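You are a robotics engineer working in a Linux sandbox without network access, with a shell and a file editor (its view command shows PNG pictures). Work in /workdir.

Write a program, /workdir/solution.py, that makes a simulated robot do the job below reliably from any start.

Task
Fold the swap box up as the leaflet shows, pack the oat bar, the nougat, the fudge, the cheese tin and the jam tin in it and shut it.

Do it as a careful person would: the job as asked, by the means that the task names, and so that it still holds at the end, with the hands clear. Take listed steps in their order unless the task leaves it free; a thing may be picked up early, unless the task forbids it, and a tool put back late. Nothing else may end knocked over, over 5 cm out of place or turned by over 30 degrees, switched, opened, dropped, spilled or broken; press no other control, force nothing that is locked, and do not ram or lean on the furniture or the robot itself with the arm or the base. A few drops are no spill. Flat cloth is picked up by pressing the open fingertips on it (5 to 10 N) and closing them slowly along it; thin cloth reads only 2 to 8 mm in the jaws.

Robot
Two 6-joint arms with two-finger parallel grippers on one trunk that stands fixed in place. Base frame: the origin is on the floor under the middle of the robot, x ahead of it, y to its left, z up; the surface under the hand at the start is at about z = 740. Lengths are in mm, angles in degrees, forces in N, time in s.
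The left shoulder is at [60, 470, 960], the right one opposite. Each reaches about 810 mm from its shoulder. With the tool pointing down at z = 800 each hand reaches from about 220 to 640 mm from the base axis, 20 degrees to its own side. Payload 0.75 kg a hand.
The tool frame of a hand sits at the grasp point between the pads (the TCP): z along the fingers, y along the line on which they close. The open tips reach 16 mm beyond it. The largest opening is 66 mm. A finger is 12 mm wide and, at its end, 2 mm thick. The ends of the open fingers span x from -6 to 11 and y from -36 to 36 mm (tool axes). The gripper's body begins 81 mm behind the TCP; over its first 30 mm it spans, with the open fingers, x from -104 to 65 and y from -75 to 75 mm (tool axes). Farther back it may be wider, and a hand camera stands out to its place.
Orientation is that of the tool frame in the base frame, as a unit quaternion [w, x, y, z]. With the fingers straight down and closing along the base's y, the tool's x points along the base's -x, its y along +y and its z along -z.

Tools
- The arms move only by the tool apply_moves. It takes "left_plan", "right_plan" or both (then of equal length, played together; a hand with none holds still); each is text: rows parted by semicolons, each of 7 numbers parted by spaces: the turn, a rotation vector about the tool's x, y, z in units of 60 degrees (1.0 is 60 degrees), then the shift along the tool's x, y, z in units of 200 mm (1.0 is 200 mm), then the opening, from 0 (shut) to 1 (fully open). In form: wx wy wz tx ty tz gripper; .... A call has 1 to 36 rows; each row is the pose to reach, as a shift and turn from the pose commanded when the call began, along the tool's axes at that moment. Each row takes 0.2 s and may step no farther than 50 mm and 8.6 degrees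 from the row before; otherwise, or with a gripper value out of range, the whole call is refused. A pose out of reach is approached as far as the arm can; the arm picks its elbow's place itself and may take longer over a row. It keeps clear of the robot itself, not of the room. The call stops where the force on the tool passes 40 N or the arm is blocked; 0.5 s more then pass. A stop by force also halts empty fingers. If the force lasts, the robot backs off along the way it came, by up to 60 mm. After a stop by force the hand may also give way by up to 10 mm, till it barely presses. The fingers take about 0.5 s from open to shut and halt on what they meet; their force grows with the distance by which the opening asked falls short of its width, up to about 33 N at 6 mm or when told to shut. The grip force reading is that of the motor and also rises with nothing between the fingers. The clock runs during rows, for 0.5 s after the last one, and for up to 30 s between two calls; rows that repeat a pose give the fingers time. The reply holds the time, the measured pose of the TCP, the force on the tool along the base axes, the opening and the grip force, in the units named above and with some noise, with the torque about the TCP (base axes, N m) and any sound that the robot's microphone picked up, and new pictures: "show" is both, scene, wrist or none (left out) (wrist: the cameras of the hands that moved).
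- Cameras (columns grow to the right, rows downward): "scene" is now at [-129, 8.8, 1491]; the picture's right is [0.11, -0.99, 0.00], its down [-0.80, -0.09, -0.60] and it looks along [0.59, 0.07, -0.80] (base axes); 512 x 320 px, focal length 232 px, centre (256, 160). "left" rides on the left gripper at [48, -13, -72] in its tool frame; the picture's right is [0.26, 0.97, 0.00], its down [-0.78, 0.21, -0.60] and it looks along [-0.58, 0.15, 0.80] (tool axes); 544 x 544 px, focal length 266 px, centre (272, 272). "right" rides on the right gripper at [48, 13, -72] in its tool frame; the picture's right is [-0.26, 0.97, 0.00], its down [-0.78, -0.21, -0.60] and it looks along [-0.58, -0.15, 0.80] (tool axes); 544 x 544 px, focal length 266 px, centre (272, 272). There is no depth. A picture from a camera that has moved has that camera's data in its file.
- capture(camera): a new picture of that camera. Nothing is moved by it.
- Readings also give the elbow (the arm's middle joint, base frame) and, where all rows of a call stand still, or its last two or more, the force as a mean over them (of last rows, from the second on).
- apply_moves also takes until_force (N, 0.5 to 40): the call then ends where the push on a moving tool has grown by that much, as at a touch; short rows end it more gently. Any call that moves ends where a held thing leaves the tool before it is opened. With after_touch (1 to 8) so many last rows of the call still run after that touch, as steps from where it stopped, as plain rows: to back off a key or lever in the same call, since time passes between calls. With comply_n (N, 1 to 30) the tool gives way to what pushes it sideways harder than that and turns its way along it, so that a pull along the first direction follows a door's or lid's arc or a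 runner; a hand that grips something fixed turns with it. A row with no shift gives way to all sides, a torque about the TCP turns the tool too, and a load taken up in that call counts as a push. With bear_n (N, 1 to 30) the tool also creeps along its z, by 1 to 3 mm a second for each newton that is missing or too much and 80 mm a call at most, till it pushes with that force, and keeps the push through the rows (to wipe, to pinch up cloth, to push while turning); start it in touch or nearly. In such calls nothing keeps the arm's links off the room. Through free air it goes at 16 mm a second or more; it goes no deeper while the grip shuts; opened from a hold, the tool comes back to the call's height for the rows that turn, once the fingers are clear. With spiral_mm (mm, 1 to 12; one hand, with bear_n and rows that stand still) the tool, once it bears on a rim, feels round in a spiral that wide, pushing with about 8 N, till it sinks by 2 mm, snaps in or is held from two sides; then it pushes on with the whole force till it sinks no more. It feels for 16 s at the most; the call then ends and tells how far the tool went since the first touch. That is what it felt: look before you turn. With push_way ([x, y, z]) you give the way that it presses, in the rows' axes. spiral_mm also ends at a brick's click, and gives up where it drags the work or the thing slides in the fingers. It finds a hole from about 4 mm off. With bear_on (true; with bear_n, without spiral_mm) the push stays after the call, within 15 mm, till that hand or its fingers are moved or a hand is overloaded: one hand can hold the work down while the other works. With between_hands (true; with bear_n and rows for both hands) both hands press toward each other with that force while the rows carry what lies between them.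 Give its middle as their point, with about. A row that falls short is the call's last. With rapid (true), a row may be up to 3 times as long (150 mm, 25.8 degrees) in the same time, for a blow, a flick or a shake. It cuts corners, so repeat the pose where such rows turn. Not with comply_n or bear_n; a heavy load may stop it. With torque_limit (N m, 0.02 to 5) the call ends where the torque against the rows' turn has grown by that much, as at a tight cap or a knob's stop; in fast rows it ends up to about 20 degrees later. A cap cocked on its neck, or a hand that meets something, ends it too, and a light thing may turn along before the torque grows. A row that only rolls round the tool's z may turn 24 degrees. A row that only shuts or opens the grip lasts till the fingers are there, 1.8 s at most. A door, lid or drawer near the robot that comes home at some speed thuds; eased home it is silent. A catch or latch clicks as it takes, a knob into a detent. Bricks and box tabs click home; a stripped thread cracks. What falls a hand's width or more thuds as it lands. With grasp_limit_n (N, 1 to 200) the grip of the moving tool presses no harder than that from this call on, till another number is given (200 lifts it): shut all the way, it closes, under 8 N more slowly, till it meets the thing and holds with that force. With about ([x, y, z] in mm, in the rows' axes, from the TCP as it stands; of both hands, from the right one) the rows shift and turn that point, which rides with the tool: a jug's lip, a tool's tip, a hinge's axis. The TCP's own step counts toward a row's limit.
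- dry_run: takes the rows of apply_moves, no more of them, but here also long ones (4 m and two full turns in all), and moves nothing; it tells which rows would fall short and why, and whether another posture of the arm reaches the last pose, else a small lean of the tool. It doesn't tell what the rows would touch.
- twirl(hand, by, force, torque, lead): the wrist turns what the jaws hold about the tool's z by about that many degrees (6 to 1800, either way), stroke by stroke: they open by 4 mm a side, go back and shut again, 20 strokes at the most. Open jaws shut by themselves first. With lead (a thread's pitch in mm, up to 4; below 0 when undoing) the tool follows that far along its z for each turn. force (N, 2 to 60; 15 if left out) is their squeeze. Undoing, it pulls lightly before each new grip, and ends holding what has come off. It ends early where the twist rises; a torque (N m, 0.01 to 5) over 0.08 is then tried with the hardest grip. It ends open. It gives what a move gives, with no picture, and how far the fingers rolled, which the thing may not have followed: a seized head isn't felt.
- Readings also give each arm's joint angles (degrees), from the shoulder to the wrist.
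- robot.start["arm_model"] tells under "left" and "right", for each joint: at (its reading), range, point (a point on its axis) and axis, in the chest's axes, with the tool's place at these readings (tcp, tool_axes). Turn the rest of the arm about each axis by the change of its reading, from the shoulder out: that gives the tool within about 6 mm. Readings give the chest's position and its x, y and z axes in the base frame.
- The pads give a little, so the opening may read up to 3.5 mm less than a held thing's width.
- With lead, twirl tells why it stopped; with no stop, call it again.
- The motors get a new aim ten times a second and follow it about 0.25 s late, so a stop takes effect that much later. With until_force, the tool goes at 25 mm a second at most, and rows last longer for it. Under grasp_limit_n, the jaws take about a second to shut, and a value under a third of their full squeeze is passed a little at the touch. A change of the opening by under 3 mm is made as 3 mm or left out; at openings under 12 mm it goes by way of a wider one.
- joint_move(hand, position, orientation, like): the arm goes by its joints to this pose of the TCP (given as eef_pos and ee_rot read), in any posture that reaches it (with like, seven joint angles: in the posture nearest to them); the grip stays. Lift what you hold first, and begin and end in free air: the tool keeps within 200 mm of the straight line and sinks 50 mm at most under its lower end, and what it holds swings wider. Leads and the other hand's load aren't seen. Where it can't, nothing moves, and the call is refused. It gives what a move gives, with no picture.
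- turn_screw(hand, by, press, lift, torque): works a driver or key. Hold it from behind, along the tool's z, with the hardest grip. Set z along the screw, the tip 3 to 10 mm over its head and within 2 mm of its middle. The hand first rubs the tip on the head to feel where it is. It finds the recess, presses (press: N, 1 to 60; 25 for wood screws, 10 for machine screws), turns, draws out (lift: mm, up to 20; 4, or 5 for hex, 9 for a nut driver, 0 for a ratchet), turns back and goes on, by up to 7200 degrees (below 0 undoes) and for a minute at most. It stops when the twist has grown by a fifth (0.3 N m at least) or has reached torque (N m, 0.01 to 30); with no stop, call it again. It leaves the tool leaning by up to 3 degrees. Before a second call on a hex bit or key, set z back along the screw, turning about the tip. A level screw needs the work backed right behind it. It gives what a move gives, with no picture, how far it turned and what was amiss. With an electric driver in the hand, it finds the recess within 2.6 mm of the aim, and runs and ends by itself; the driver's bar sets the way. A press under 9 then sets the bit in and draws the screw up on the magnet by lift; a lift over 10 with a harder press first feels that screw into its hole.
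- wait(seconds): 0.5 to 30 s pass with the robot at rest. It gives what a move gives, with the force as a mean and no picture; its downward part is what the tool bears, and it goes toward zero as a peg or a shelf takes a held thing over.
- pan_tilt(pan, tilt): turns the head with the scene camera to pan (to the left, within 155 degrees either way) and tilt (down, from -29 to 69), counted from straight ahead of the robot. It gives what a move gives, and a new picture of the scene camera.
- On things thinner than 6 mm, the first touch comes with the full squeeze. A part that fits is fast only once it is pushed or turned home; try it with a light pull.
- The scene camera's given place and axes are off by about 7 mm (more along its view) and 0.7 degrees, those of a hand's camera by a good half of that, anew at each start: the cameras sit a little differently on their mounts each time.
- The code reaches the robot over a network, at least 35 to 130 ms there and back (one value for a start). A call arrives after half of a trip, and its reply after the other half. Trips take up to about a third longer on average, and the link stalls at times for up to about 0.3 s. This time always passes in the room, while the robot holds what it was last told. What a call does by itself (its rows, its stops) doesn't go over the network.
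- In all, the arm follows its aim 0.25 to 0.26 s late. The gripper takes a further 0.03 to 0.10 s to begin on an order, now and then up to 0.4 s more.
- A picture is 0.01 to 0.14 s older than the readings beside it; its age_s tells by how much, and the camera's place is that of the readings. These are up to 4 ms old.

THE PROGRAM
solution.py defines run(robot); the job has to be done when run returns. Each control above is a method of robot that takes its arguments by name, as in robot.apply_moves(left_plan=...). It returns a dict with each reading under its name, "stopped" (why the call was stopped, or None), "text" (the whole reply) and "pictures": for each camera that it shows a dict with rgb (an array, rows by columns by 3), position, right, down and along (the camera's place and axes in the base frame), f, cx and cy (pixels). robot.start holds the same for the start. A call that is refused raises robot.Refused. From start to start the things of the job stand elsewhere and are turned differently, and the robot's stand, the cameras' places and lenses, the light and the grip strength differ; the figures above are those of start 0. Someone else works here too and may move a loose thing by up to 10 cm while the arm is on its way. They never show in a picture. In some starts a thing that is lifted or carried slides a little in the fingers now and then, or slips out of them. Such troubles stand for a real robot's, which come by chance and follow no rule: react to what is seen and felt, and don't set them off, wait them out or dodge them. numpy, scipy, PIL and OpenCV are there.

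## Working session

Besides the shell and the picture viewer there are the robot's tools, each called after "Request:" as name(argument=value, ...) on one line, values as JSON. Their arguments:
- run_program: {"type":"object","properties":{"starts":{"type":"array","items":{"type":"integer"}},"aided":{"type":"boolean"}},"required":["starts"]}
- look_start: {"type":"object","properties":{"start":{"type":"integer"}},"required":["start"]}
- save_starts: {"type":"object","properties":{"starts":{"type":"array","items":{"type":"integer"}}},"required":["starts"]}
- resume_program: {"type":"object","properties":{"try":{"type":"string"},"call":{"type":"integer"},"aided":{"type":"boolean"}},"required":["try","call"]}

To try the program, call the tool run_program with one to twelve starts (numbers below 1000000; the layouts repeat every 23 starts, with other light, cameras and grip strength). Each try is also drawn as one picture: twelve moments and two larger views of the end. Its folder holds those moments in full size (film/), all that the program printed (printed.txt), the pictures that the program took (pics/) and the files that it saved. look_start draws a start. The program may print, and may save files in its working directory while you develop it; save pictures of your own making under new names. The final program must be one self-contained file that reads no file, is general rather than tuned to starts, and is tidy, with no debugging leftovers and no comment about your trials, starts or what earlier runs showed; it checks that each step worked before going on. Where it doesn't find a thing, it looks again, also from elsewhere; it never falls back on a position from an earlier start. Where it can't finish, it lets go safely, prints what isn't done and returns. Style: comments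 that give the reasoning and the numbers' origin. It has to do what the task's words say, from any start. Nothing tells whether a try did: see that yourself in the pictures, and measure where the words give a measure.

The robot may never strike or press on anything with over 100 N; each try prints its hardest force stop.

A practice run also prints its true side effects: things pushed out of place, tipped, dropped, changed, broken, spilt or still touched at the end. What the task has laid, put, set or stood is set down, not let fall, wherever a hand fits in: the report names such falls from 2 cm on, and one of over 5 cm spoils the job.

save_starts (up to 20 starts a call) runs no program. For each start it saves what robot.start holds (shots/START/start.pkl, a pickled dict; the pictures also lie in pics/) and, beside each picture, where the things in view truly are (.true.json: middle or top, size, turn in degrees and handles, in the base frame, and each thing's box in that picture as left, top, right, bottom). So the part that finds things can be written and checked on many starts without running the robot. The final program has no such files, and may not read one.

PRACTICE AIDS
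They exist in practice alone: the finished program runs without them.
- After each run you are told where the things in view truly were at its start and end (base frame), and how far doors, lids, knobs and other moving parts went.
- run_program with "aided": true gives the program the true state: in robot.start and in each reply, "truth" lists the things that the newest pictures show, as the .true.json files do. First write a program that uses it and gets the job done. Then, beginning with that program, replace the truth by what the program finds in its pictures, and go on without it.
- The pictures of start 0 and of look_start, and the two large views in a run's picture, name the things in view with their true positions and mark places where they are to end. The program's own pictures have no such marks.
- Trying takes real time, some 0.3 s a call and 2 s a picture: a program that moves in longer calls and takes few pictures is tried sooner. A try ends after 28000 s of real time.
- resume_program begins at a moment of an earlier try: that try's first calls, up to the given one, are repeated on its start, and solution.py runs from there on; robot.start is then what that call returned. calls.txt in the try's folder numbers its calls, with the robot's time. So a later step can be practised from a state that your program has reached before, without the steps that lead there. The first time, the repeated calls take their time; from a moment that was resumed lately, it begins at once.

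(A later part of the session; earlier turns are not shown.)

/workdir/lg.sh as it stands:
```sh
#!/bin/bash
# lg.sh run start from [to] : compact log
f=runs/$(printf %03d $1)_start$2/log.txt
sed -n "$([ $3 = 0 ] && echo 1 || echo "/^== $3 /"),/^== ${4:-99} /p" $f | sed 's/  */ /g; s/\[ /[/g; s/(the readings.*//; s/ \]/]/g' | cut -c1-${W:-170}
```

```bash
cd /workdir && ls runs | sed 's/_.*//' | uniq -c | tail -8; for r in 081 082 083 084; do for d in runs/${r}_start*; do echo "$d $(awk '/^== 6/{f=1} /^== 7/{f=0} f' $d/log.txt | grep -E 'twist_ear' | sed -n 2,3p | sed 's/twist_ear:[0-9]*<ear L//; s/^#[0-9]*//' | cut -c1-75 | tr '\n' '|')"; done; done
```

```text
      1 077
      1 078
      4 079
      1 080
      4 081
      8 082
      8 083
     12 084
runs/081_start11   e[-9 -9 -2] F[ 1 -5  6] w2.1 Rs=87 Rfe=-21 fw=2 TILT3|  e[-1 -3 -2] F[ 13 -16  -8] w1.8 Rs=91 Rfe=38 fw=-0 box[348 162   1]|
runs/081_start2   e[ -9 -10  -4] F[-2 -2  7] w2.6 Rfe=-22 fw=2|  e[-4 -3 -5] F[ 10 -11  -7] w2.1 Rs=91 Rfe=38|
runs/081_start3   e[ -9 -10  -2] F[-5  1  6] w1.9 Rs=86 Rfe=-21 fw=3 box[349 164   0] TILT3|  e[-2 -3 -1] F[ 11 -14  -7] w1.9 Rs=90 Rfe=38 fw=-1 wt=2 box[352 164  -2]|
runs/081_start5   e[-11  -6  -5] F[-14  13   3] w2.1 Rs=86 Rfe=-21 fw=2 bw=-2|  e[-1  0 -6] F[ 12 -14  -9] w1.9 Rs=90 Rfe=40 fw=-0 wt=2|
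runs/082_start0 
runs/082_start1 
runs/082_start10 
runs/082_start4 
runs/082_start6 
runs/082_start7 
runs/082_start8 
runs/082_start9 
runs/083_start0   e[-9 -8 -3] F[-3  0  5] w2.2 Rs=86 Rfe=-21 fw=3 bw=-3 TILT3|  e[ 5 -2  1] F[ 4 -9 -8] w6.1 Rfe=20 fw=-4 wt=2 bw=1 box[336 170   1]|
runs/083_start1   e[ -9 -10  -2] F[-2 -2  6] w2.2 Rs=86 Rfe=-22 fw=3 bw=-3 TILT3|  e[-3 -3 -2] F[ 10 -12  -7] w1.9 Rs=90 Rfe=39 fw=0 bw=-1 box[343 173   0]|
runs/083_start10   e[ -9 -10  -3] F[-9  6  4] w2.0 Rfe=-22 fw=2|  e[-4 -5 -5] F[ 11 -14  -8] w2.0 Rs=92 Rfe=39 wt=2|
runs/083_start4   e[-8 -7 -2] F[-3  1  7] w1.9 Rs=87 Rfe=-21 fw=2|  e[-2 -1 -4] F[ 11 -14  -8] w1.8 Rs=92 Rfe=40 wt=2 bw=-2|
runs/083_start6 
runs/083_start7 
runs/083_start8   e[-9 -6 -3] F[-6  2  7] w2.1 Rs=86 Rfe=-21 fw=2 bw=-2|  e[-1  0 -3] F[ 13 -14  -9] w1.8 Rs=89 Rfe=40|
runs/083_start9   e[-10  -5  -1] F[ 1 -5  7] w2.0 Rs=86 Rfe=-20 fw=3 bw=-3 TILT3|  e[1 0 4] F[ 10 -13   0] w1.7 Rs=89 Rfe=40 fw=-0 bw=-0|
runs/084_start1   e[-10  -8  -2] F[ 0 -3  6] w2.2 Rs=88 Rfe=-21 fw=4 bw=-3 TILT4|  e[ 0 -2  1] F[ 13 -16  -6] w1.9 Rfe=39 fw=-2 wt=3 bw=0 box[336 122   1]|
runs/084_start10   e[-10 -10  -3] F[  8 -12   7] w2.0 Rs=88 Rfe=-22 fw=4 TILT4|  e[12  5  1] F[ 19 -20  -9] w11.0 Rfe=1 fw=2 box[321 127   2] TILT3|
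runs/084_start12   e[-10  -8  -2] F[-7  4  4] w1.9 Rs=88 Rfe=-21 fw=3 bw=-3 TILT3|  e[16  4  7] F[ 20 -22  -6] w9.6 Rfe=2 wt=5 box[319 127   2] TILT4|
runs/084_start13   e[-11  -5  -1] F[-6  5  7] w2.0 Rs=88 Rfe=-21 fw=4 bw=-3 TILT4|  e[14  6  5] F[ 19 -23  -8] w10.5 Rfe=2 fw=2 box[325 118   6] TILT3|
runs/084_start14   e[-9 -9 -1] F[ 1 -5  8] w2.0 Rs=88 Rfe=-22 fw=5 TILT5|  e[16  3  6] F[ 17 -19  -7] w10.5 Rfe=2 fw=2 wt=3 box[315 119   2] TILT3|
runs/084_start15   e[-9 -7 -2] F[ 2 -6  8] w2.2 Rs=88 Rfe=-23 fw=5 TILT5|  e[13  2  5] F[ 11 -10  -9] w11.0 Rfe=2 fw=2 wt=3 box[323 121  -1] TILT3|
runs/084_start16   e[-9 -3 -4] F[-9  8  6] w2.0 Rs=87 Rfe=-21 fw=2 TILT3|  e[ 2  1 -4] F[ 14 -17  -7] w2.0 Rs=92 Rfe=40 fw=0 wt=5 TILT5|
runs/084_start17   e[-13  -6  -3] F[-13  10   5] w1.9 Rs=89 Rfe=-21 fw=4 bw=-3 TILT4|  e[15  5  5] F[ 19 -21  -7] w9.7 Rfe=2 wt=4 box[322 126  -1] TILT4|
runs/084_start18   e[-11  -6  -3] F[-8  8  5] w1.8 Rs=88 Rfe=-21 fw=2 TILT3|  e[ 0  0 -2] F[ 15 -21  -8] w1.8 Rs=92 Rfe=37 fw=1 wt=5 TILT5|
runs/084_start19   e[-11  -5  -4] F[ 2 -6  6] w2.0 Rs=87 Rfe=-21 fw=4 bw=-3 TILT4|  e[12  5  2] F[ 19 -22  -8] w10.6 Rfe=2 fw=2 wt=5 box[318 129   2] TILT3|
runs/084_start6   e[-11  -5  -4] F[ 0 -4  7] w2.1 Rs=88 Rfe=-21 fw=3 TILT3|  e[17  2  7] F[ 22 -24  -8] w11.2 Rfe=2 wt=5 box[320 124   1] TILT4|
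runs/084_start7   e[-10  -9   1] F[-2 -1  6] w2.0 Rs=88 Rfe=-21 fw=4 bw=-3 TILT4|  e[14  2  5] F[ 4 -4 -9] w9.7 Rfe=1 box[321 119   5] TILT3|
```

```bash
cd /workdir && grep -B6 -A6 "#347 TROUBLE" runs/084_start15/log.txt | cut -c1-170; echo; grep -B7 -A3 "#203 TROUBLE" runs/084_start18/log.txt | cut -c1-170; echo; for s in 7 19; do W=150 ./lg.sh 84 $s 18 18 | head -60; done
```

```text
-- try @321
#330 swing:1253<bring R e[-2 -1  0] F[-1 -5  8] w0.0 
#335 swing:1262<bring L e[6 1 0] F[12 -2 10] w0.0  box[322 123   0]
#335 look [323 124   0] d[-2.3  0.2  0. ] 72/72 1/1 10/34   
#345 touch:1220<drag L e[ 5 -4 -7] F[ 0 -1  6] w0.0  box[325 122   0]
#347 drag:1278<bring L e[-3  6  0] F[ 1  0 -1] w9.9  box[328 118   0] !!stopped in row 3 (left hand): the force on the tool passed its limit at 40 N (the readings are fro
#347 TROUBLE stopped in row 3 (left hand): the force on the tool passed its limit at 40 N (the readings are from after the stop); the commanded pose is now the measured o
#348 withdraw:1205<back_off L e[ 0 -1  0] F[0 0 0] w29.9 
#349 withdraw:1206<back_off L e[ 1 -1  3] F[ 4 -5 -4] w29.9 
#351 reach:1181<aim_camera L e[-1  1  5] F[ 2 -1 -4] w66.0 wt=1
#352 look [329 119   0] d[-1.5 -0.   0.2] 97/98 106/106   
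-- try @352
#355 touch:1220<drag L e[ 4 -3 -7] F[-1  0  8] w0.0  box[330 115   0]

-- try @187
#188 rise:1168<reach R e[2 3 0] F[-7 -8  8] w0.0  box[414 110   3]
#197 look [422 116   3] d[-0.5  0.2 -0.1] 169/170 195/195 20/20   
#200 twist_ear:1519<ear L e[-1  1  0] F[ 1 -2  4] w35.7 
#201 twist_ear:1520<ear L e[9 2 0] F[ 5 -3  3] w2.1 Ls=86 Lfe=-20 box[417 116   1]
#202 twist_ear:1523<ear L e[-14  -9  -3] F[  8 -18  -3] w8.4 Ls=92 Lfe=1 fw=2 wt=2 box[411 111   4]
#203 twist_ear:1524<ear L e[-11 -65   3] F[-5 10  1] w9.4  box[390 113  12] !!stopped in row 5 (left hand): the arm was blocked; the commanded pose is now the measured on
#203 TROUBLE stopped in row 5 (left hand): the arm was blocked; the commanded pose is now the measured one ['twist_ear:1524', 'ear']
#204 withdraw:1205<back_off L e[ 3 -1  6] F[  5 -11  -4] w29.0 Lfe=-10 box[392 113  12]
#205 withdraw:1206<back_off L e[ 5 -4 10] F[ 1 -3 -6] w29.0 Ls=90 Lfe=-12 fw=0
#209 look [399 117  12] d[-0.6 -0.1 -0. ] 222/223 160/160 39/39 Ls:89/90 Lfe:-14/-12  

== 18 shutting the lid @604 t1218
-- try @604
#606 look [334 52 2] d[-1. -0.4 -0.3] 128/132 133/133 57/60 
#611 pinch_wall:1293<swing_lid R e[0 3 -4] F[1 0 6] w8.3 box[328 54 2]
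#612 pinch_wall:1293<swing_lid R e[0 3 -4] F[0 -2 6] w8.3 
#615 swing_lid:1949<shut L e[2 0 -1] F[3 0 3] w0.0 
#616 swing_lid:1950<shut R e[0 3 -4] F[0 0 8] w8.3 
#617 swing_lid:1951<shut L e[2 1 -3] F[-5 6 2] w0.0 lid=18
#618 swing_lid:1954<shut R e[1 2 -2] F[1 2 3] w32.3 
#619 swing_lid:1957<shut L e[0 1 -1] F[-2 5 4] w0.0 bw=91 lid=61
#620 swing_lid:1959<shut R e[-1 1 -3] F[6 3 -8] w32.3 
#621 swing_lid:1960<shut L e[0 0 -2] F[-4 5 4] w0.0 lid=68
#622 swing_lid:1961<shut R e[-1 3 -1] F[2 3 3] w0.0 lid=70
#623 swing_lid:1963<shut L e[3 0 -2] F[6 -4 -6] w0.0 
#624 tuck_flap:1983<shut R e[0 3 -1] F[0 2 3] w0.0 
#625 tuck_flap:1985<shut L e[1 1 -2] F[-5 5 1] w65.5 
#626 tuck_flap:1986<shut L e[-1 3 0] F[-5 8 2] w65.5 box[328 51 2]
#627 tuck_flap:1987<shut L e[-4 4 -12] F[-6 7 10] w65.0 
#628 tuck_flap:1987<shut L e[-4 4 0] F[-6 9 14] w65.0 
#629 tuck_flap:1988<shut L e[-4 4 0] F[-4 10 22] w64.8 
#630 tuck_flap:1989<shut R e[-1 3 0] F[7 10 -2] w53.1 
#631 tuck_flap:1991<shut R e[-9 9 1] F[8 5 -3] w37.7 bw=89 flap=123
#632 tuck_flap:1991<shut R e[-8 7 1] F[6 6 -4] w37.1 flap=118
#633 tuck_flap:1991<shut R e[-6 5 1] F[4 6 0] w37.5 flap=116
#634 tuck_flap:1991<shut R e[-2 2 0] F[5 7 -1] w37.5 flap=111 box[331 49 3]
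#635 tuck_flap:1993<shut R e[2 0 2] F[-2 -4 8] w36.7 lid=80 flap=108
#636 tuck_flap:1994<shut R e[-1 4 -1] F[-6 -9 3] w56.4 Lbe=91 Rbe=90 iw=96 lid=88 flap=90
#637 shut:1922 R e[0 4 -2] F[-7 -10 2] w56.1 lid=91 flap=88
#638 shut:1923 R e[-1 3 -10] F[-5 -7 14] w55.9 lid=95 flap=85
#639 shut:1923 R e[-1 3 0] F[-5 -6 13] w55.9 
#640 shut:1924 R e[-1 3 0] F[0 0 22] w55.9 
#641 withdraw:1205<back_off R e[2 2 1] F[-8 -12 5] w65.7 
#642 withdraw:1206<back_off R e[0 2 0] F[0 0 -5] w65.9 
#644 withdraw:1205<back_off L e[-1 0 0] F[4 -4 -7] w65.5 
#645 withdraw:1206<back_off L e[-2 0 0] F[4 -5 -6] w65.5 
#649 shut:1931 R e[-2 1 -5] F[6 4 -2] w65.9 
#651 look [337 52 3] d[-1.2 1.7 -0.1] 124/131 131/144 lid:88/95 flap:85/85 BADLOOK
-- try @651
#653 look [337 51 2] d[-1.1 0.5 -0.5] 115/121 87/87 
#656 shut:1922 R e[3 1 -1] F[-7 -10 1] w55.7 
#657 shut:1923 R e[2 -1 -10] F[-4 -5 15] w54.7 
#658 shut:1923 R e[2 -1 0] F[-3 -6 14] w55.0 
#659 shut:1924 R e[2 -1 0] F[-1 -3 21] w55.2 
#660 withdraw:1205<back_off R e[1 0 0] F[-6 -9 4] w65.7 
#661 withdraw:1206<back_off R e[2 -1 1] F[-1 1 -5] w65.9 
#665 shut:1931 R e[-2 0 -2] F[7 5 -2] w65.9 
#667 look [338 57 3] d[-0.7 6.7 0.3] 112/114 118/131 lid:94/95 flap:85/85? BADLOOK
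== DONE
== 18 shutting the lid @698 t1339
-- try @698
#700 look [334 50 2] d[0.1 1.2 -0.1] 133/139 133/133 68/77 
#705 pinch_wall:1293<swing_lid R e[1 2 -3] F[3 4 6] w8.4 
#706 pinch_wall:1293<swing_lid R e[1 2 -3] F[3 3 5] w8.4 
#709 swing_lid:1949<shut L e[3 0 0] F[3 2 3] w0.0 
#710 swing_lid:1950<shut R e[1 2 -3] F[-5 -5 6] w8.4 
#711 swing_lid:1951<shut L e[3 2 1] F[-6 5 1] w0.0 lid=16
#712 swing_lid:1954<shut R e[4 0 -2] F[1 1 4] w32.5 
#713 swing_lid:1957<shut L e[2 -1 4] F[-3 4 5] w0.0 bw=90 lid=59
#714 swing_lid:1959<shut R e[3 0 -2] F[6 3 -6] w32.5 
#715 swing_lid:1960<shut L e[2 -1 3] F[-4 4 4] w0.0 lid=65 box[330 53 2]
#716 swing_lid:1961<shut R e[1 0 -1] F[1 0 4] w0.0 lid=71
#717 swing_lid:1963<shut L e[1 0 2] F[6 -3 -5] w0.0 
#718 tuck_flap:1983<shut R e[1 1 0] F[0 1 4] w0.0 
#719 tuck_flap:1985<shut L e[2 0 2] F[-4 4 0] w66.0 
#720 tuck_flap:1986<shut L e[1 2 -1] F[-4 6 2] w66.0 Lbe=91 box[330 50 3]
#721 tuck_flap:1987<shut L e[-1 3 -12] F[-2 3 7] w66.0 
#722 tuck_flap:1987<shut L e[-1 3 0] F[-2 4 16] w66.0 
#723 tuck_flap:1988<shut L e[-1 2 0] F[1 7 25] w66.0 
#724 tuck_flap:1989<shut R e[1 1 1] F[7 10 -1] w53.5 lid=69
#725 tuck_flap:1991<shut R e[-7 7 2] F[6 4 -2] w37.2 bw=88 lid=72 flap=122
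#726 tuck_flap:1991<shut R e[-6 7 2] F[4 3 -2] w37.0 lid=71 flap=119
#727 tuck_flap:1991<shut R e[-6 4 1] F[4 5 0] w37.5 flap=114
#728 tuck_flap:1991<shut R e[-4 3 1] F[0 2 0] w37.8 flap=112
#729 tuck_flap:1993<shut R e[-1 3 1] F[-2 -5 11] w36.4 lid=81
#730 tuck_flap:1994<shut R e[1 2 0] F[-5 -8 2] w56.0 Lbe=90 Rbe=90 iw=96 lid=88 flap=90 box[330 44 3]
#731 shut:1922 R e[1 2 -1] F[-7 -9 2] w56.0 lid=91 flap=88
#732 shut:1923 R e[1 1 -10] F[2 3 15] w55.4 lid=95 flap=84
#733 shut:1923 R e[1 1 0] F[2 3 14] w55.7 
#734 shut:1924 R e[1 1 0] F[1 0 21] w55.7 
#735 withdraw:1205<back_off R e[2 1 0] F[-1 -2 7] w65.0 box[331 49 3]
#736 withdraw:1206<back_off R e[2 0 -1] F[1 0 -5] w65.5 
#738 withdraw:1205<back_off L e[0 0 0] F[4 -4 -5] w66.0 
#739 withdraw:1206<back_off L e[0 -1 1] F[5 -6 -6] w66.0 
#743 shut:1931 R e[-1 -2 -5] F[4 4 -2] w65.5 
#745 look [335 49 3] d[-1. 1.4 0.3] 114/125 125/136 lid:88/95 flap:85/85 BADLOOK
-- try @745
#747 look [336 47 2] d[-0.1 -0.3 -0.2] 110/120 71/75 
#750 shut:1922 R e[1 1 0] F[-6 -9 1] w55.7 
#751 shut:1923 R e[1 0 -10] F[-2 -5 14] w54.6 
#752 shut:1923 R e[1 0 0] F[-2 -5 14] w54.9 
#753 shut:1924 R e[1 -1 0] F[-4 -6 20] w55.2 
#754 withdraw:1205<back_off R e[2 0 1] F[-6 -10 4] w65.8 
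#755 withdraw:1206<back_off R e[2 1 2] F[0 1 -6] w66.0 
#759 shut:1931 R e[0 -1 0] F[6 3 -1] w66.0 
#761 look [336 54 3] d[-0.3 6.5 0.3] 106/117 116/126 lid:95/95 flap:85/85? BADLOOK
== DONE
```

```bash
cd /workdir && for st in 3 4 5; do echo "== step $st"; for d in runs/084_start*; do echo "$(basename $d | cut -c10-) $(awk "/^== $st /{f=1} /^== $((st+1)) /{f=0} f" $d/log.txt | grep -E 'twist_ear' | sed -n 2,4p | sed 's/twist_ear:[0-9]*<ear L//; s/^#[0-9]*//; s/box\[[^]]*\]//; s/  */ /g' | cut -c1-62 | tr '\n' '|')"; done; done; cat fake2.py | head -70
```

```text
== step 3
1  e[2 2 0] F[ 3 -2 5] w1.9 Lbe=-19| e[-2 0 -1] F[-6 3 -1] w1.9 Lbe=39 | e[4 4 1] F[ 5 -5 -2] w4.6 Ls=84 Lbe=144|
10  e[3 0 0] F[0 2 4] w2.0 Lbe=-20| e[-4 -2 0] F[-6 5 -2] w2.0 Ls=88 Lbe=40 | e[4 6 1] F[ 5 -4 0] w5.2 Ls=84 Lbe=142|
12  e[ 2 0 -2] F[0 0 6] w1.9 Ls=89 Lbe=-19| e[-4 -2 -2] F[-7 4 0] w1.9 Lbe=45 | e[5 5 0] F[ 6 -5 -2] w4.3 Ls=83 Lbe=142|
13  e[ 3 -1 0] F[0 0 6] w1.8 Ls=89 Lbe=-19| e[-4 -3 0] F[-8 5 0] w1.8 Lbe=40| e[4 4 2] F[ 4 -4 3] w4.8 Ls=84 Lbe=142|
14  e[ 3 0 -1] F[ 2 -1 1] w2.0 Ls=89 Lbe=-20 | e[-5 -2 -2] F[-9 6 1] w2.0 Lbe=46| e[3 5 1] F[ 5 -4 -2] w5.1 Ls=83 Lbe=142|
15  e[1 4 0] F[0 0 4] w2.0 Ls=90 Lbe=-18 | e[-2 -1 -2] F[-6 3 -1] w2.0 Lbe=46| e[ 3 -1 1] F[ 7 -8 -2] w4.4 Ls=85 Lbe=147|
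16  e[2 3 1] F[ 2 -1 4] w2.0 Ls=90 Lbe=-20| e[-1 0 0] F[-3 2 -1] w2.0 Lbe=42 | e[ 3 -1 2] F[ 8 -8 -5] w4.0 Ls=85 Lbe=149|
17  e[ 3 -3 1] F[1 0 6] w1.9 Ls=88 Lbe=-20| e[-6 -3 -1] F[-9 6 -1] w1.9 Lbe=38 | e[ 6 11 2] F[ 3 -1 2] w4.9 Ls=82 Lbe=137 |
18  e[2 0 0] F[ 1 -1 8] w1.8 Lbe=-19| e[-3 0 0] F[-6 5 0] w1.8 Lbe=39 | e[4 4 2] F[ 4 -4 4] w4.2 Ls=85 Lbe=144|
19  e[ 0 2 -2] F[-1 3 3] w2.0 Ls=91 Lbe=-19 | e[-3 -2 -1] F[-7 3 -1] w2.0 Lbe=41| e[4 3 0] F[ 9 -8 -3] w4.2 Ls=83 Lbe=146|
6  e[ 1 3 -1] F[0 2 4] w1.8 Lbe=-19| e[-2 1 0] F[-6 4 -2] w1.8 Lbe=40 | e[3 2 1] F[ 7 -8 -4] w3.9 Ls=85 Lbe=148|
7  e[ 3 -1 -1] F[ 2 -2 8] w1.8 Lbe=-19 | e[-3 -2 -2] F[-5 2 -2] w1.8 Ls=89 Lbe=45| e[5 6 0] F[ 3 -2 7] w4.9 Ls=83 Lbe=141|
== step 4
1  e[7 1 0] F[ 4 -2 4] w2.2 Lfe=-20 | e[-1 1 -3] F[ 7 -12 -2] w1.9 Ls=91 Lfe=45 | e[ 2 -5 3] F[ 9 -11 -6] w4.8 Ls=81 Lfe=145 fw=2 bw=-2|
10  e[ 7 1 -1] F[ 4 -3 3] w2.3 Lfe=-21 | e[ 0 1 -4] F[ 5 -9 -3] w2.0 Ls=91 Lfe=39 wt=2| e[ 3 -4 2] F[ 7 -10 -4] w4.9 Ls=82 Lfe=145 fw=2 bw=-2|
12  e[0 0 0] F[ 1 -2 3] w36.0 | e[7 0 1] F[ 4 -2 3] w2.2 Lfe=-20 | e[ 1 2 -2] F[ 5 -9 -4] w1.9 Ls=90 Lfe=45|
13  e[ 7 1 -2] F[3 0 4] w2.0 Lfe=-21 | e[ 1 1 -5] F[ 8 -14 -2] w1.8 Ls=91 Lfe=38 wt=2 | e[ 2 -3 1] F[ 9 -13 -6] w3.9 Ls=81 Lfe=147|
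14  e[9 1 0] F[3 2 4] w2.0 Lfe=-20 | e[ 2 1 -3] F[ 8 -11 -2] w2.0 Ls=91 Lfe=41 | e[ 3 -3 2] F[ 10 -13 -5] w3.7 Ls=83 Lfe=148 |
15  e[ 8 3 -1] F[ 4 -3 4] w2.2 Lfe=-20 | e[ 0 3 -3] F[ 8 -13 -6] w2.0 Ls=91 Lfe=44 | e[ 2 -4 3] F[ 9 -13 -6] w4.6 Ls=81 Lfe=146 fw=2 bw=-2|
16  e[7 2 1] F[ 5 -1 2] w3.0 Lfe=-21 | e[7 2 1] F[ 4 -2 4] w3.0 | e[ 4 2 -2] F[ 6 -7 -3] w2.0 Ls=91 Lfe=42 wt=2 |
17  e[ 8 1 -1] F[0 3 4] w1.9 Ls=86 Lfe=-20 | e[-3 0 -4] F[ 6 -11 -2] w1.9 Ls=91 Lfe=43 wt=2 | e[-1 -8 2] F[ 4 -6 -7] w4.6 Ls=80 Lfe=143 bw=-2|
18  e[9 2 0] F[ 5 -3 3] w2.1 Ls=86 Lfe=-20 | e[-14 -9 -3] F[ 8 -18 -3] w8.4 Ls=92 Lfe=1 fw=2 wt=2 | e[-11 -65 3] F[-5 10 1] w9.4 !!stopped in row 5 (left hand): |
19  e[7 3 0] F[ 4 -3 2] w2.2 Lfe=-20 | e[-1 3 -3] F[ 3 -4 0] w2.0 Ls=91 Lfe=40 bw=-2 | e[ 1 -2 3] F[ 10 -13 -6] w4.8 Ls=82 Lfe=145 fw=2|
6  e[9 4 0] F[2 3 4] w2.1 Ls=87 Lfe=-20 | e[ 0 2 -3] F[ 3 -5 0] w1.8 Ls=92 Lfe=38 bw=-2 | e[ 2 -2 3] F[ 9 -11 -7] w4.4 Ls=83 Lfe=146|
7  e[ 7 -1 1] F[ 4 -4 4] w2.1 Lfe=-21 | e[ 2 -1 1] F[ 8 -17 -5] w2.0 Ls=89 Lfe=44 wt=2 | e[ 4 -4 4] F[ 8 -13 -4] w2.9 Ls=85 Lfe=149|
== step 5
1  e[-2 2 -3] F[-2 2 9] w2.6 Rs=86 Rbe=-22| e[-1 0 -3] F[ 9 -6 -8] w1.9 Rs=90 Rbe=45 | e[-3 3 0] F[-13 12 8] w3.8 Rs=83 Rbe=150|
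10  e[ 0 2 -2] F[-5 5 8] w2.3 Rs=88 Rbe=-20 | e[ 2 -1 -3] F[12 -7 -8] w2.0 Rs=90 Rbe=41| e[-2 2 0] F[-9 9 9] w4.1 Rs=84 Rbe=150|
12  e[-1 0 0] F[ 2 -2 3] w36.0 | e[-2 2 -1] F[-3 1 6] w1.9 Rs=89 Rbe=-20 | e[-2 1 -1] F[ 10 -6 -10] w1.9 Rbe=39 |
13  e[-2 0 -2] F[-2 2 9] w2.2 Rs=87 Rbe=-21 | e[-1 0 -3] F[ 9 -5 -8] w1.8 Rs=90 Rbe=44| e[-4 4 0] F[-12 13 9] w3.5 Rs=84 Rbe=149|
14  e[ 0 1 -1] F[ 1 -1 8] w2.0 Rs=88 Rbe=-19 | e[ 1 0 -3] F[10 -6 -9] w2.0 Rs=90 Rbe=41| e[-2 6 1] F[-13 13 10] w4.1 Rs=83 Rbe=149|
15  e[ 1 2 -3] F[-3 3 7] w2.2 Rs=87 Rbe=-20 | e[ 0 1 -3] F[ 7 -4 -10] w2.0 Rs=90 Rbe=45| e[-3 2 -1] F[-11 10 7] w3.7 Rs=84 Rbe=150|
16  e[-1 1 -2] F[-2 0 8] w2.3 Rs=87 Rbe=-21 | e[-1 1 -2] F[10 -6 -9] w2.0 Rs=89 Rbe=40 | e[-3 8 0] F[-13 15 11] w4.0 Rs=82 Rfe=-38 Rbe=148|
17  e[-1 3 -2] F[0 1 7] w1.9 Rs=89 Rbe=-19 | e[-1 0 -3] F[10 -6 -8] w1.9 Rbe=42| e[-5 4 0] F[-13 11 7] w3.5 Rs=84 Rbe=150 |
18  e[-1 0 0] F[0 2 6] w1.8 Rs=89 Rbe=-18 | e[ 0 -1 -2] F[ 11 -8 -10] w1.8 Rbe=40 | e[-3 4 1] F[-13 16 12] w3.5 Rs=84 Rbe=150|
19  e[-2 3 -2] F[1 1 8] w2.0 Rs=87 Rbe=-20 | e[-2 2 -2] F[10 -6 -9] w2.0 Rs=90 Rbe=45| e[-4 4 1] F[-11 11 9] w3.4 Rs=84 Rbe=151|
6  e[-4 1 -1] F[-5 3 5] w1.8 Rs=88 Rbe=-20| e[-2 1 -1] F[10 -6 -9] w1.8 Rbe=43 | e[-5 7 1] F[-13 14 10] w3.6 Rs=82 Rbe=148|
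7  e[ 2 -1 1] F[1 2 7] w2.0 Rs=88 Rbe=-19 | e[ 4 -3 0] F[11 -6 -9] w1.8 Rs=90 Rbe=41 | e[1 4 2] F[-11 14 8] w3.6 Rs=84 Rbe=150|
"""offline stand-in for final.py: follows commands exactly, warns on reach / joint limits / clearances"""
import sys,json,pickle,copy,numpy as np
import final as F
from final import *
np.set_printoptions(precision=0,suppress=True,linewidth=200)
F.STIFFNESS*=8
class Fake:
    class Refused(Exception): pass
    def __init__(s,start):
        s.start=pickle.load(open(f'/workdir/shots/{start}/start.pkl','rb')); s.T={t['name']:t for t in json.load(open(f'/workdir/shots/{start}/pics/000_scene.true.json'))['things']}
        s.st={h:Pose(np.array(s.start[h+'_eef_pos']),Rotation.from_quat(np.roll(s.start[h+'_ee_rot'],-1)).as_matrix(),66.) for h in SIDE}; s.n=s.t=0; s.said={}; s.q={h:inverse(h,*s.st[h][:2]) for h in SIDE}
    def chk(s,w):
        for h in SIDE:
            q=inverse(h,*s.st[h][:2],s.q[h])
            if q is None: w['reach '+h]=s.st[h].p; continue
            if np.abs(q-s.q[h]).max()>45: w['jerk '+h]=q-s.q[h]
            s.q[h]=q
            if min(*(q-LOWEST),*(HIGHEST-q))<3 or q[2]>152: w['joint '+h]=q
            P,r=spheres(h,s.st[h]); d=norm(np.maximum(P[:,[0,2]]-DECK,0))-r
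            for k,z,lim in(('table',(P[10:,2]-r[10:]).min()-740,22),('parts',(norm(P-np.clip(P,[335,475,0],[485,600,822]))-r).min(),25),('deck',d.min(),10)):
                if z<lim: w[k+' '+h]=min(z,w.get(k+' '+h,99))
            c=norm(P-np.clip(P,[335,475,0],[485,600,822]))-r
            if 'why' in sys.argv and c.min()<12: print('     ',s.n+1,c.argmin(),c.min().round(),P[c.argmin()],s.st[h].R[:,0].round(1)*10)
        (P,r),(Q,t)=[spheres(h,s.st[h]) for h in SIDE]; d=(norm(P[:,None]-Q)-r[:,None]-t).min()
        if d<12: w['hands']=min(d,w.get('hands',99))
    def rep(s,w):
        s.n+=1; f=sys._getframe(); o=[]
        while f:
            if isinstance(f.f_locals.get('self'),Hands): o.append(f'{f.f_code.co_name}:{f.f_lineno}')
            f=f.f_back
        for k,v in w.items():
            if s.n-s.said.get(k,-99)>6 or k[:5]=='parts': print('  WARN',s.n,o[:3],k,np.round(v,0))
            s.said[k]=s.n
        r=dict(s.start); r.update(stopped=None,text='click' if o and o[0].startswith('inner_wall') else '',t=s.t); names=[x.split(':')[0] for x in o]
        for h in SIDE:
            p,R,g=s.st[h]; q=s.q[h]; k=-SIDE[h]
            if g<1: g=9 if 'pinch_wall' in names else 5 if 'squeeze' in names else s.width if 'pack' in names and h=='right' else 2
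            r.update({h+'_eef_pos':p,h+'_ee_rot':np.roll(Rotation.from_matrix(R).as_quat(),1),h+'_grip_width':g,h+'_joint angles':[k*q[0],q[1],0,q[2],k*q[3],q[4],k*q[5]]})
        return r
    def apply_moves(s,left_plan=None,right_plan=None,**kw):
        h='left' if left_plan else 'right'; p0,R0,_=s.st[h]; w={}; prev=np.zeros(7)
        for r in np.array([[float(v) for v in r.split()] for r in (left_plan or right_plan).split(';')]):
            assert norm(r[3:6]-prev[3:6])*200<50.01 and norm(turn_of(turned(prev[:3]*60).T@turned(r[:3]*60)))<8.6; prev=r
            p,R,g=p0+R0@r[3:6]*200,R0@turned(r[:3]*60),r[6]*66
            if 'bear_n' in kw: p[2]+=743-min((p+R@[0,k*g/2,16])[2] for k in(-1,1))
            s.st[h]=Pose(p,R,g); s.chk(w); s.t+=.2
        s.t+=.5
        return s.rep(w)
    def wait(s,seconds): return s.rep({})
    def pan_tilt(s,**kw): return s.rep({})
class J(Job):
    skew=0
    def calibrate(s):
        t=s.link.robot.T['swap box']; s.park(s.right); s.park(s.left)
        for a in s.arms.values():
            for x,y,z,*l in CALIBRATION[a.hand]: a.jump(Pose(np.array([x,y,TABLE+z]),leaning(*l),OPEN))
            s.park(a)
        s.box=Box(np.r_[t['centre'][:2],t['yaw'],np.zeros(14)])
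    def drag(s,place): super().drag(place); s.box=s.box.placed(s.box.origin,YAW+s.skew)
    def look(s,stand=None):
        if stand: s.aim_camera(s.arms[stand.hand],s.box.point(stand.u,stand.v),*stand[3:])
        s.box=s.box.bent(**s.expected); s.expected={}
    def view(s,arm=None): return None
    def pack(s,t): s.link.robot.width=t.size[1]; super().pack(t)
    def inspect(s,thing,grasp,near): s.cur=Sighting(near,90 if near[1]>-50 else s.link.robot.T.get(thing.name,{'yaw':90})['yaw'],1); r=super().inspect(thing,grasp,near); s.cur=None; return r
def fsight(view,thing,middle,half):
    if getattr(job,'cur',None): return job.cur
    t=job.link.robot.T.get(thing.name,{'centre':[400,-300],'yaw':90}); return Sighting(np.r_[t['centre'][:2],759],t['yaw'],1)
F.sight=fsight
if __name__=='__main__':
```

```bash
cd /workdir && ls runs/084_start15 | head -20; grep -E "^(34[3-8])\b" runs/084_start15/calls.txt | cut -c1-420; cat build.sh; tail -12 fake2.py
```

```text
calls.txt
film
film.png
log.txt
looks
pics
printed.txt
solution.py
state.pkl
343 516.2 s apply_moves
344 523.3 s apply_moves
345 524.7 s apply_moves
346 527.1 s apply_moves
347 528.5 s apply_moves
348 530.2 s apply_moves
#!/bin/bash
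# build.sh dev|final
cd /workdir; cat src/p[1-4].py > final.py
if [ "$1" = final ]; then cp final.py solution.py; else (cat final.py; echo "import sys; sys.path.insert(0,'/workdir')"; cat src/dev.py) > solution.py; fi
    def view(s,arm=None): return None
    def pack(s,t): s.link.robot.width=t.size[1]; super().pack(t)
    def inspect(s,thing,grasp,near): s.cur=Sighting(near,90 if near[1]>-50 else s.link.robot.T.get(thing.name,{'yaw':90})['yaw'],1); r=super().inspect(thing,grasp,near); s.cur=None; return r
def fsight(view,thing,middle,half):
    if getattr(job,'cur',None): return job.cur
    t=job.link.robot.T.get(thing.name,{'centre':[400,-300],'yaw':90}); return Sighting(np.r_[t['centre'][:2],759],t['yaw'],1)
F.sight=fsight
if __name__=='__main__':
    f=Fake(int(sys.argv[1])); job=J(f); job.skew=float(sys.argv[2]) if len(sys.argv)>2 else 0
    for name,done,attempt in job.steps():
        if not job.achieve(done,attempt,4): print('NOT DONE',name); break
    job.leave(); print('calls',f.n,'t',round(f.t))
```

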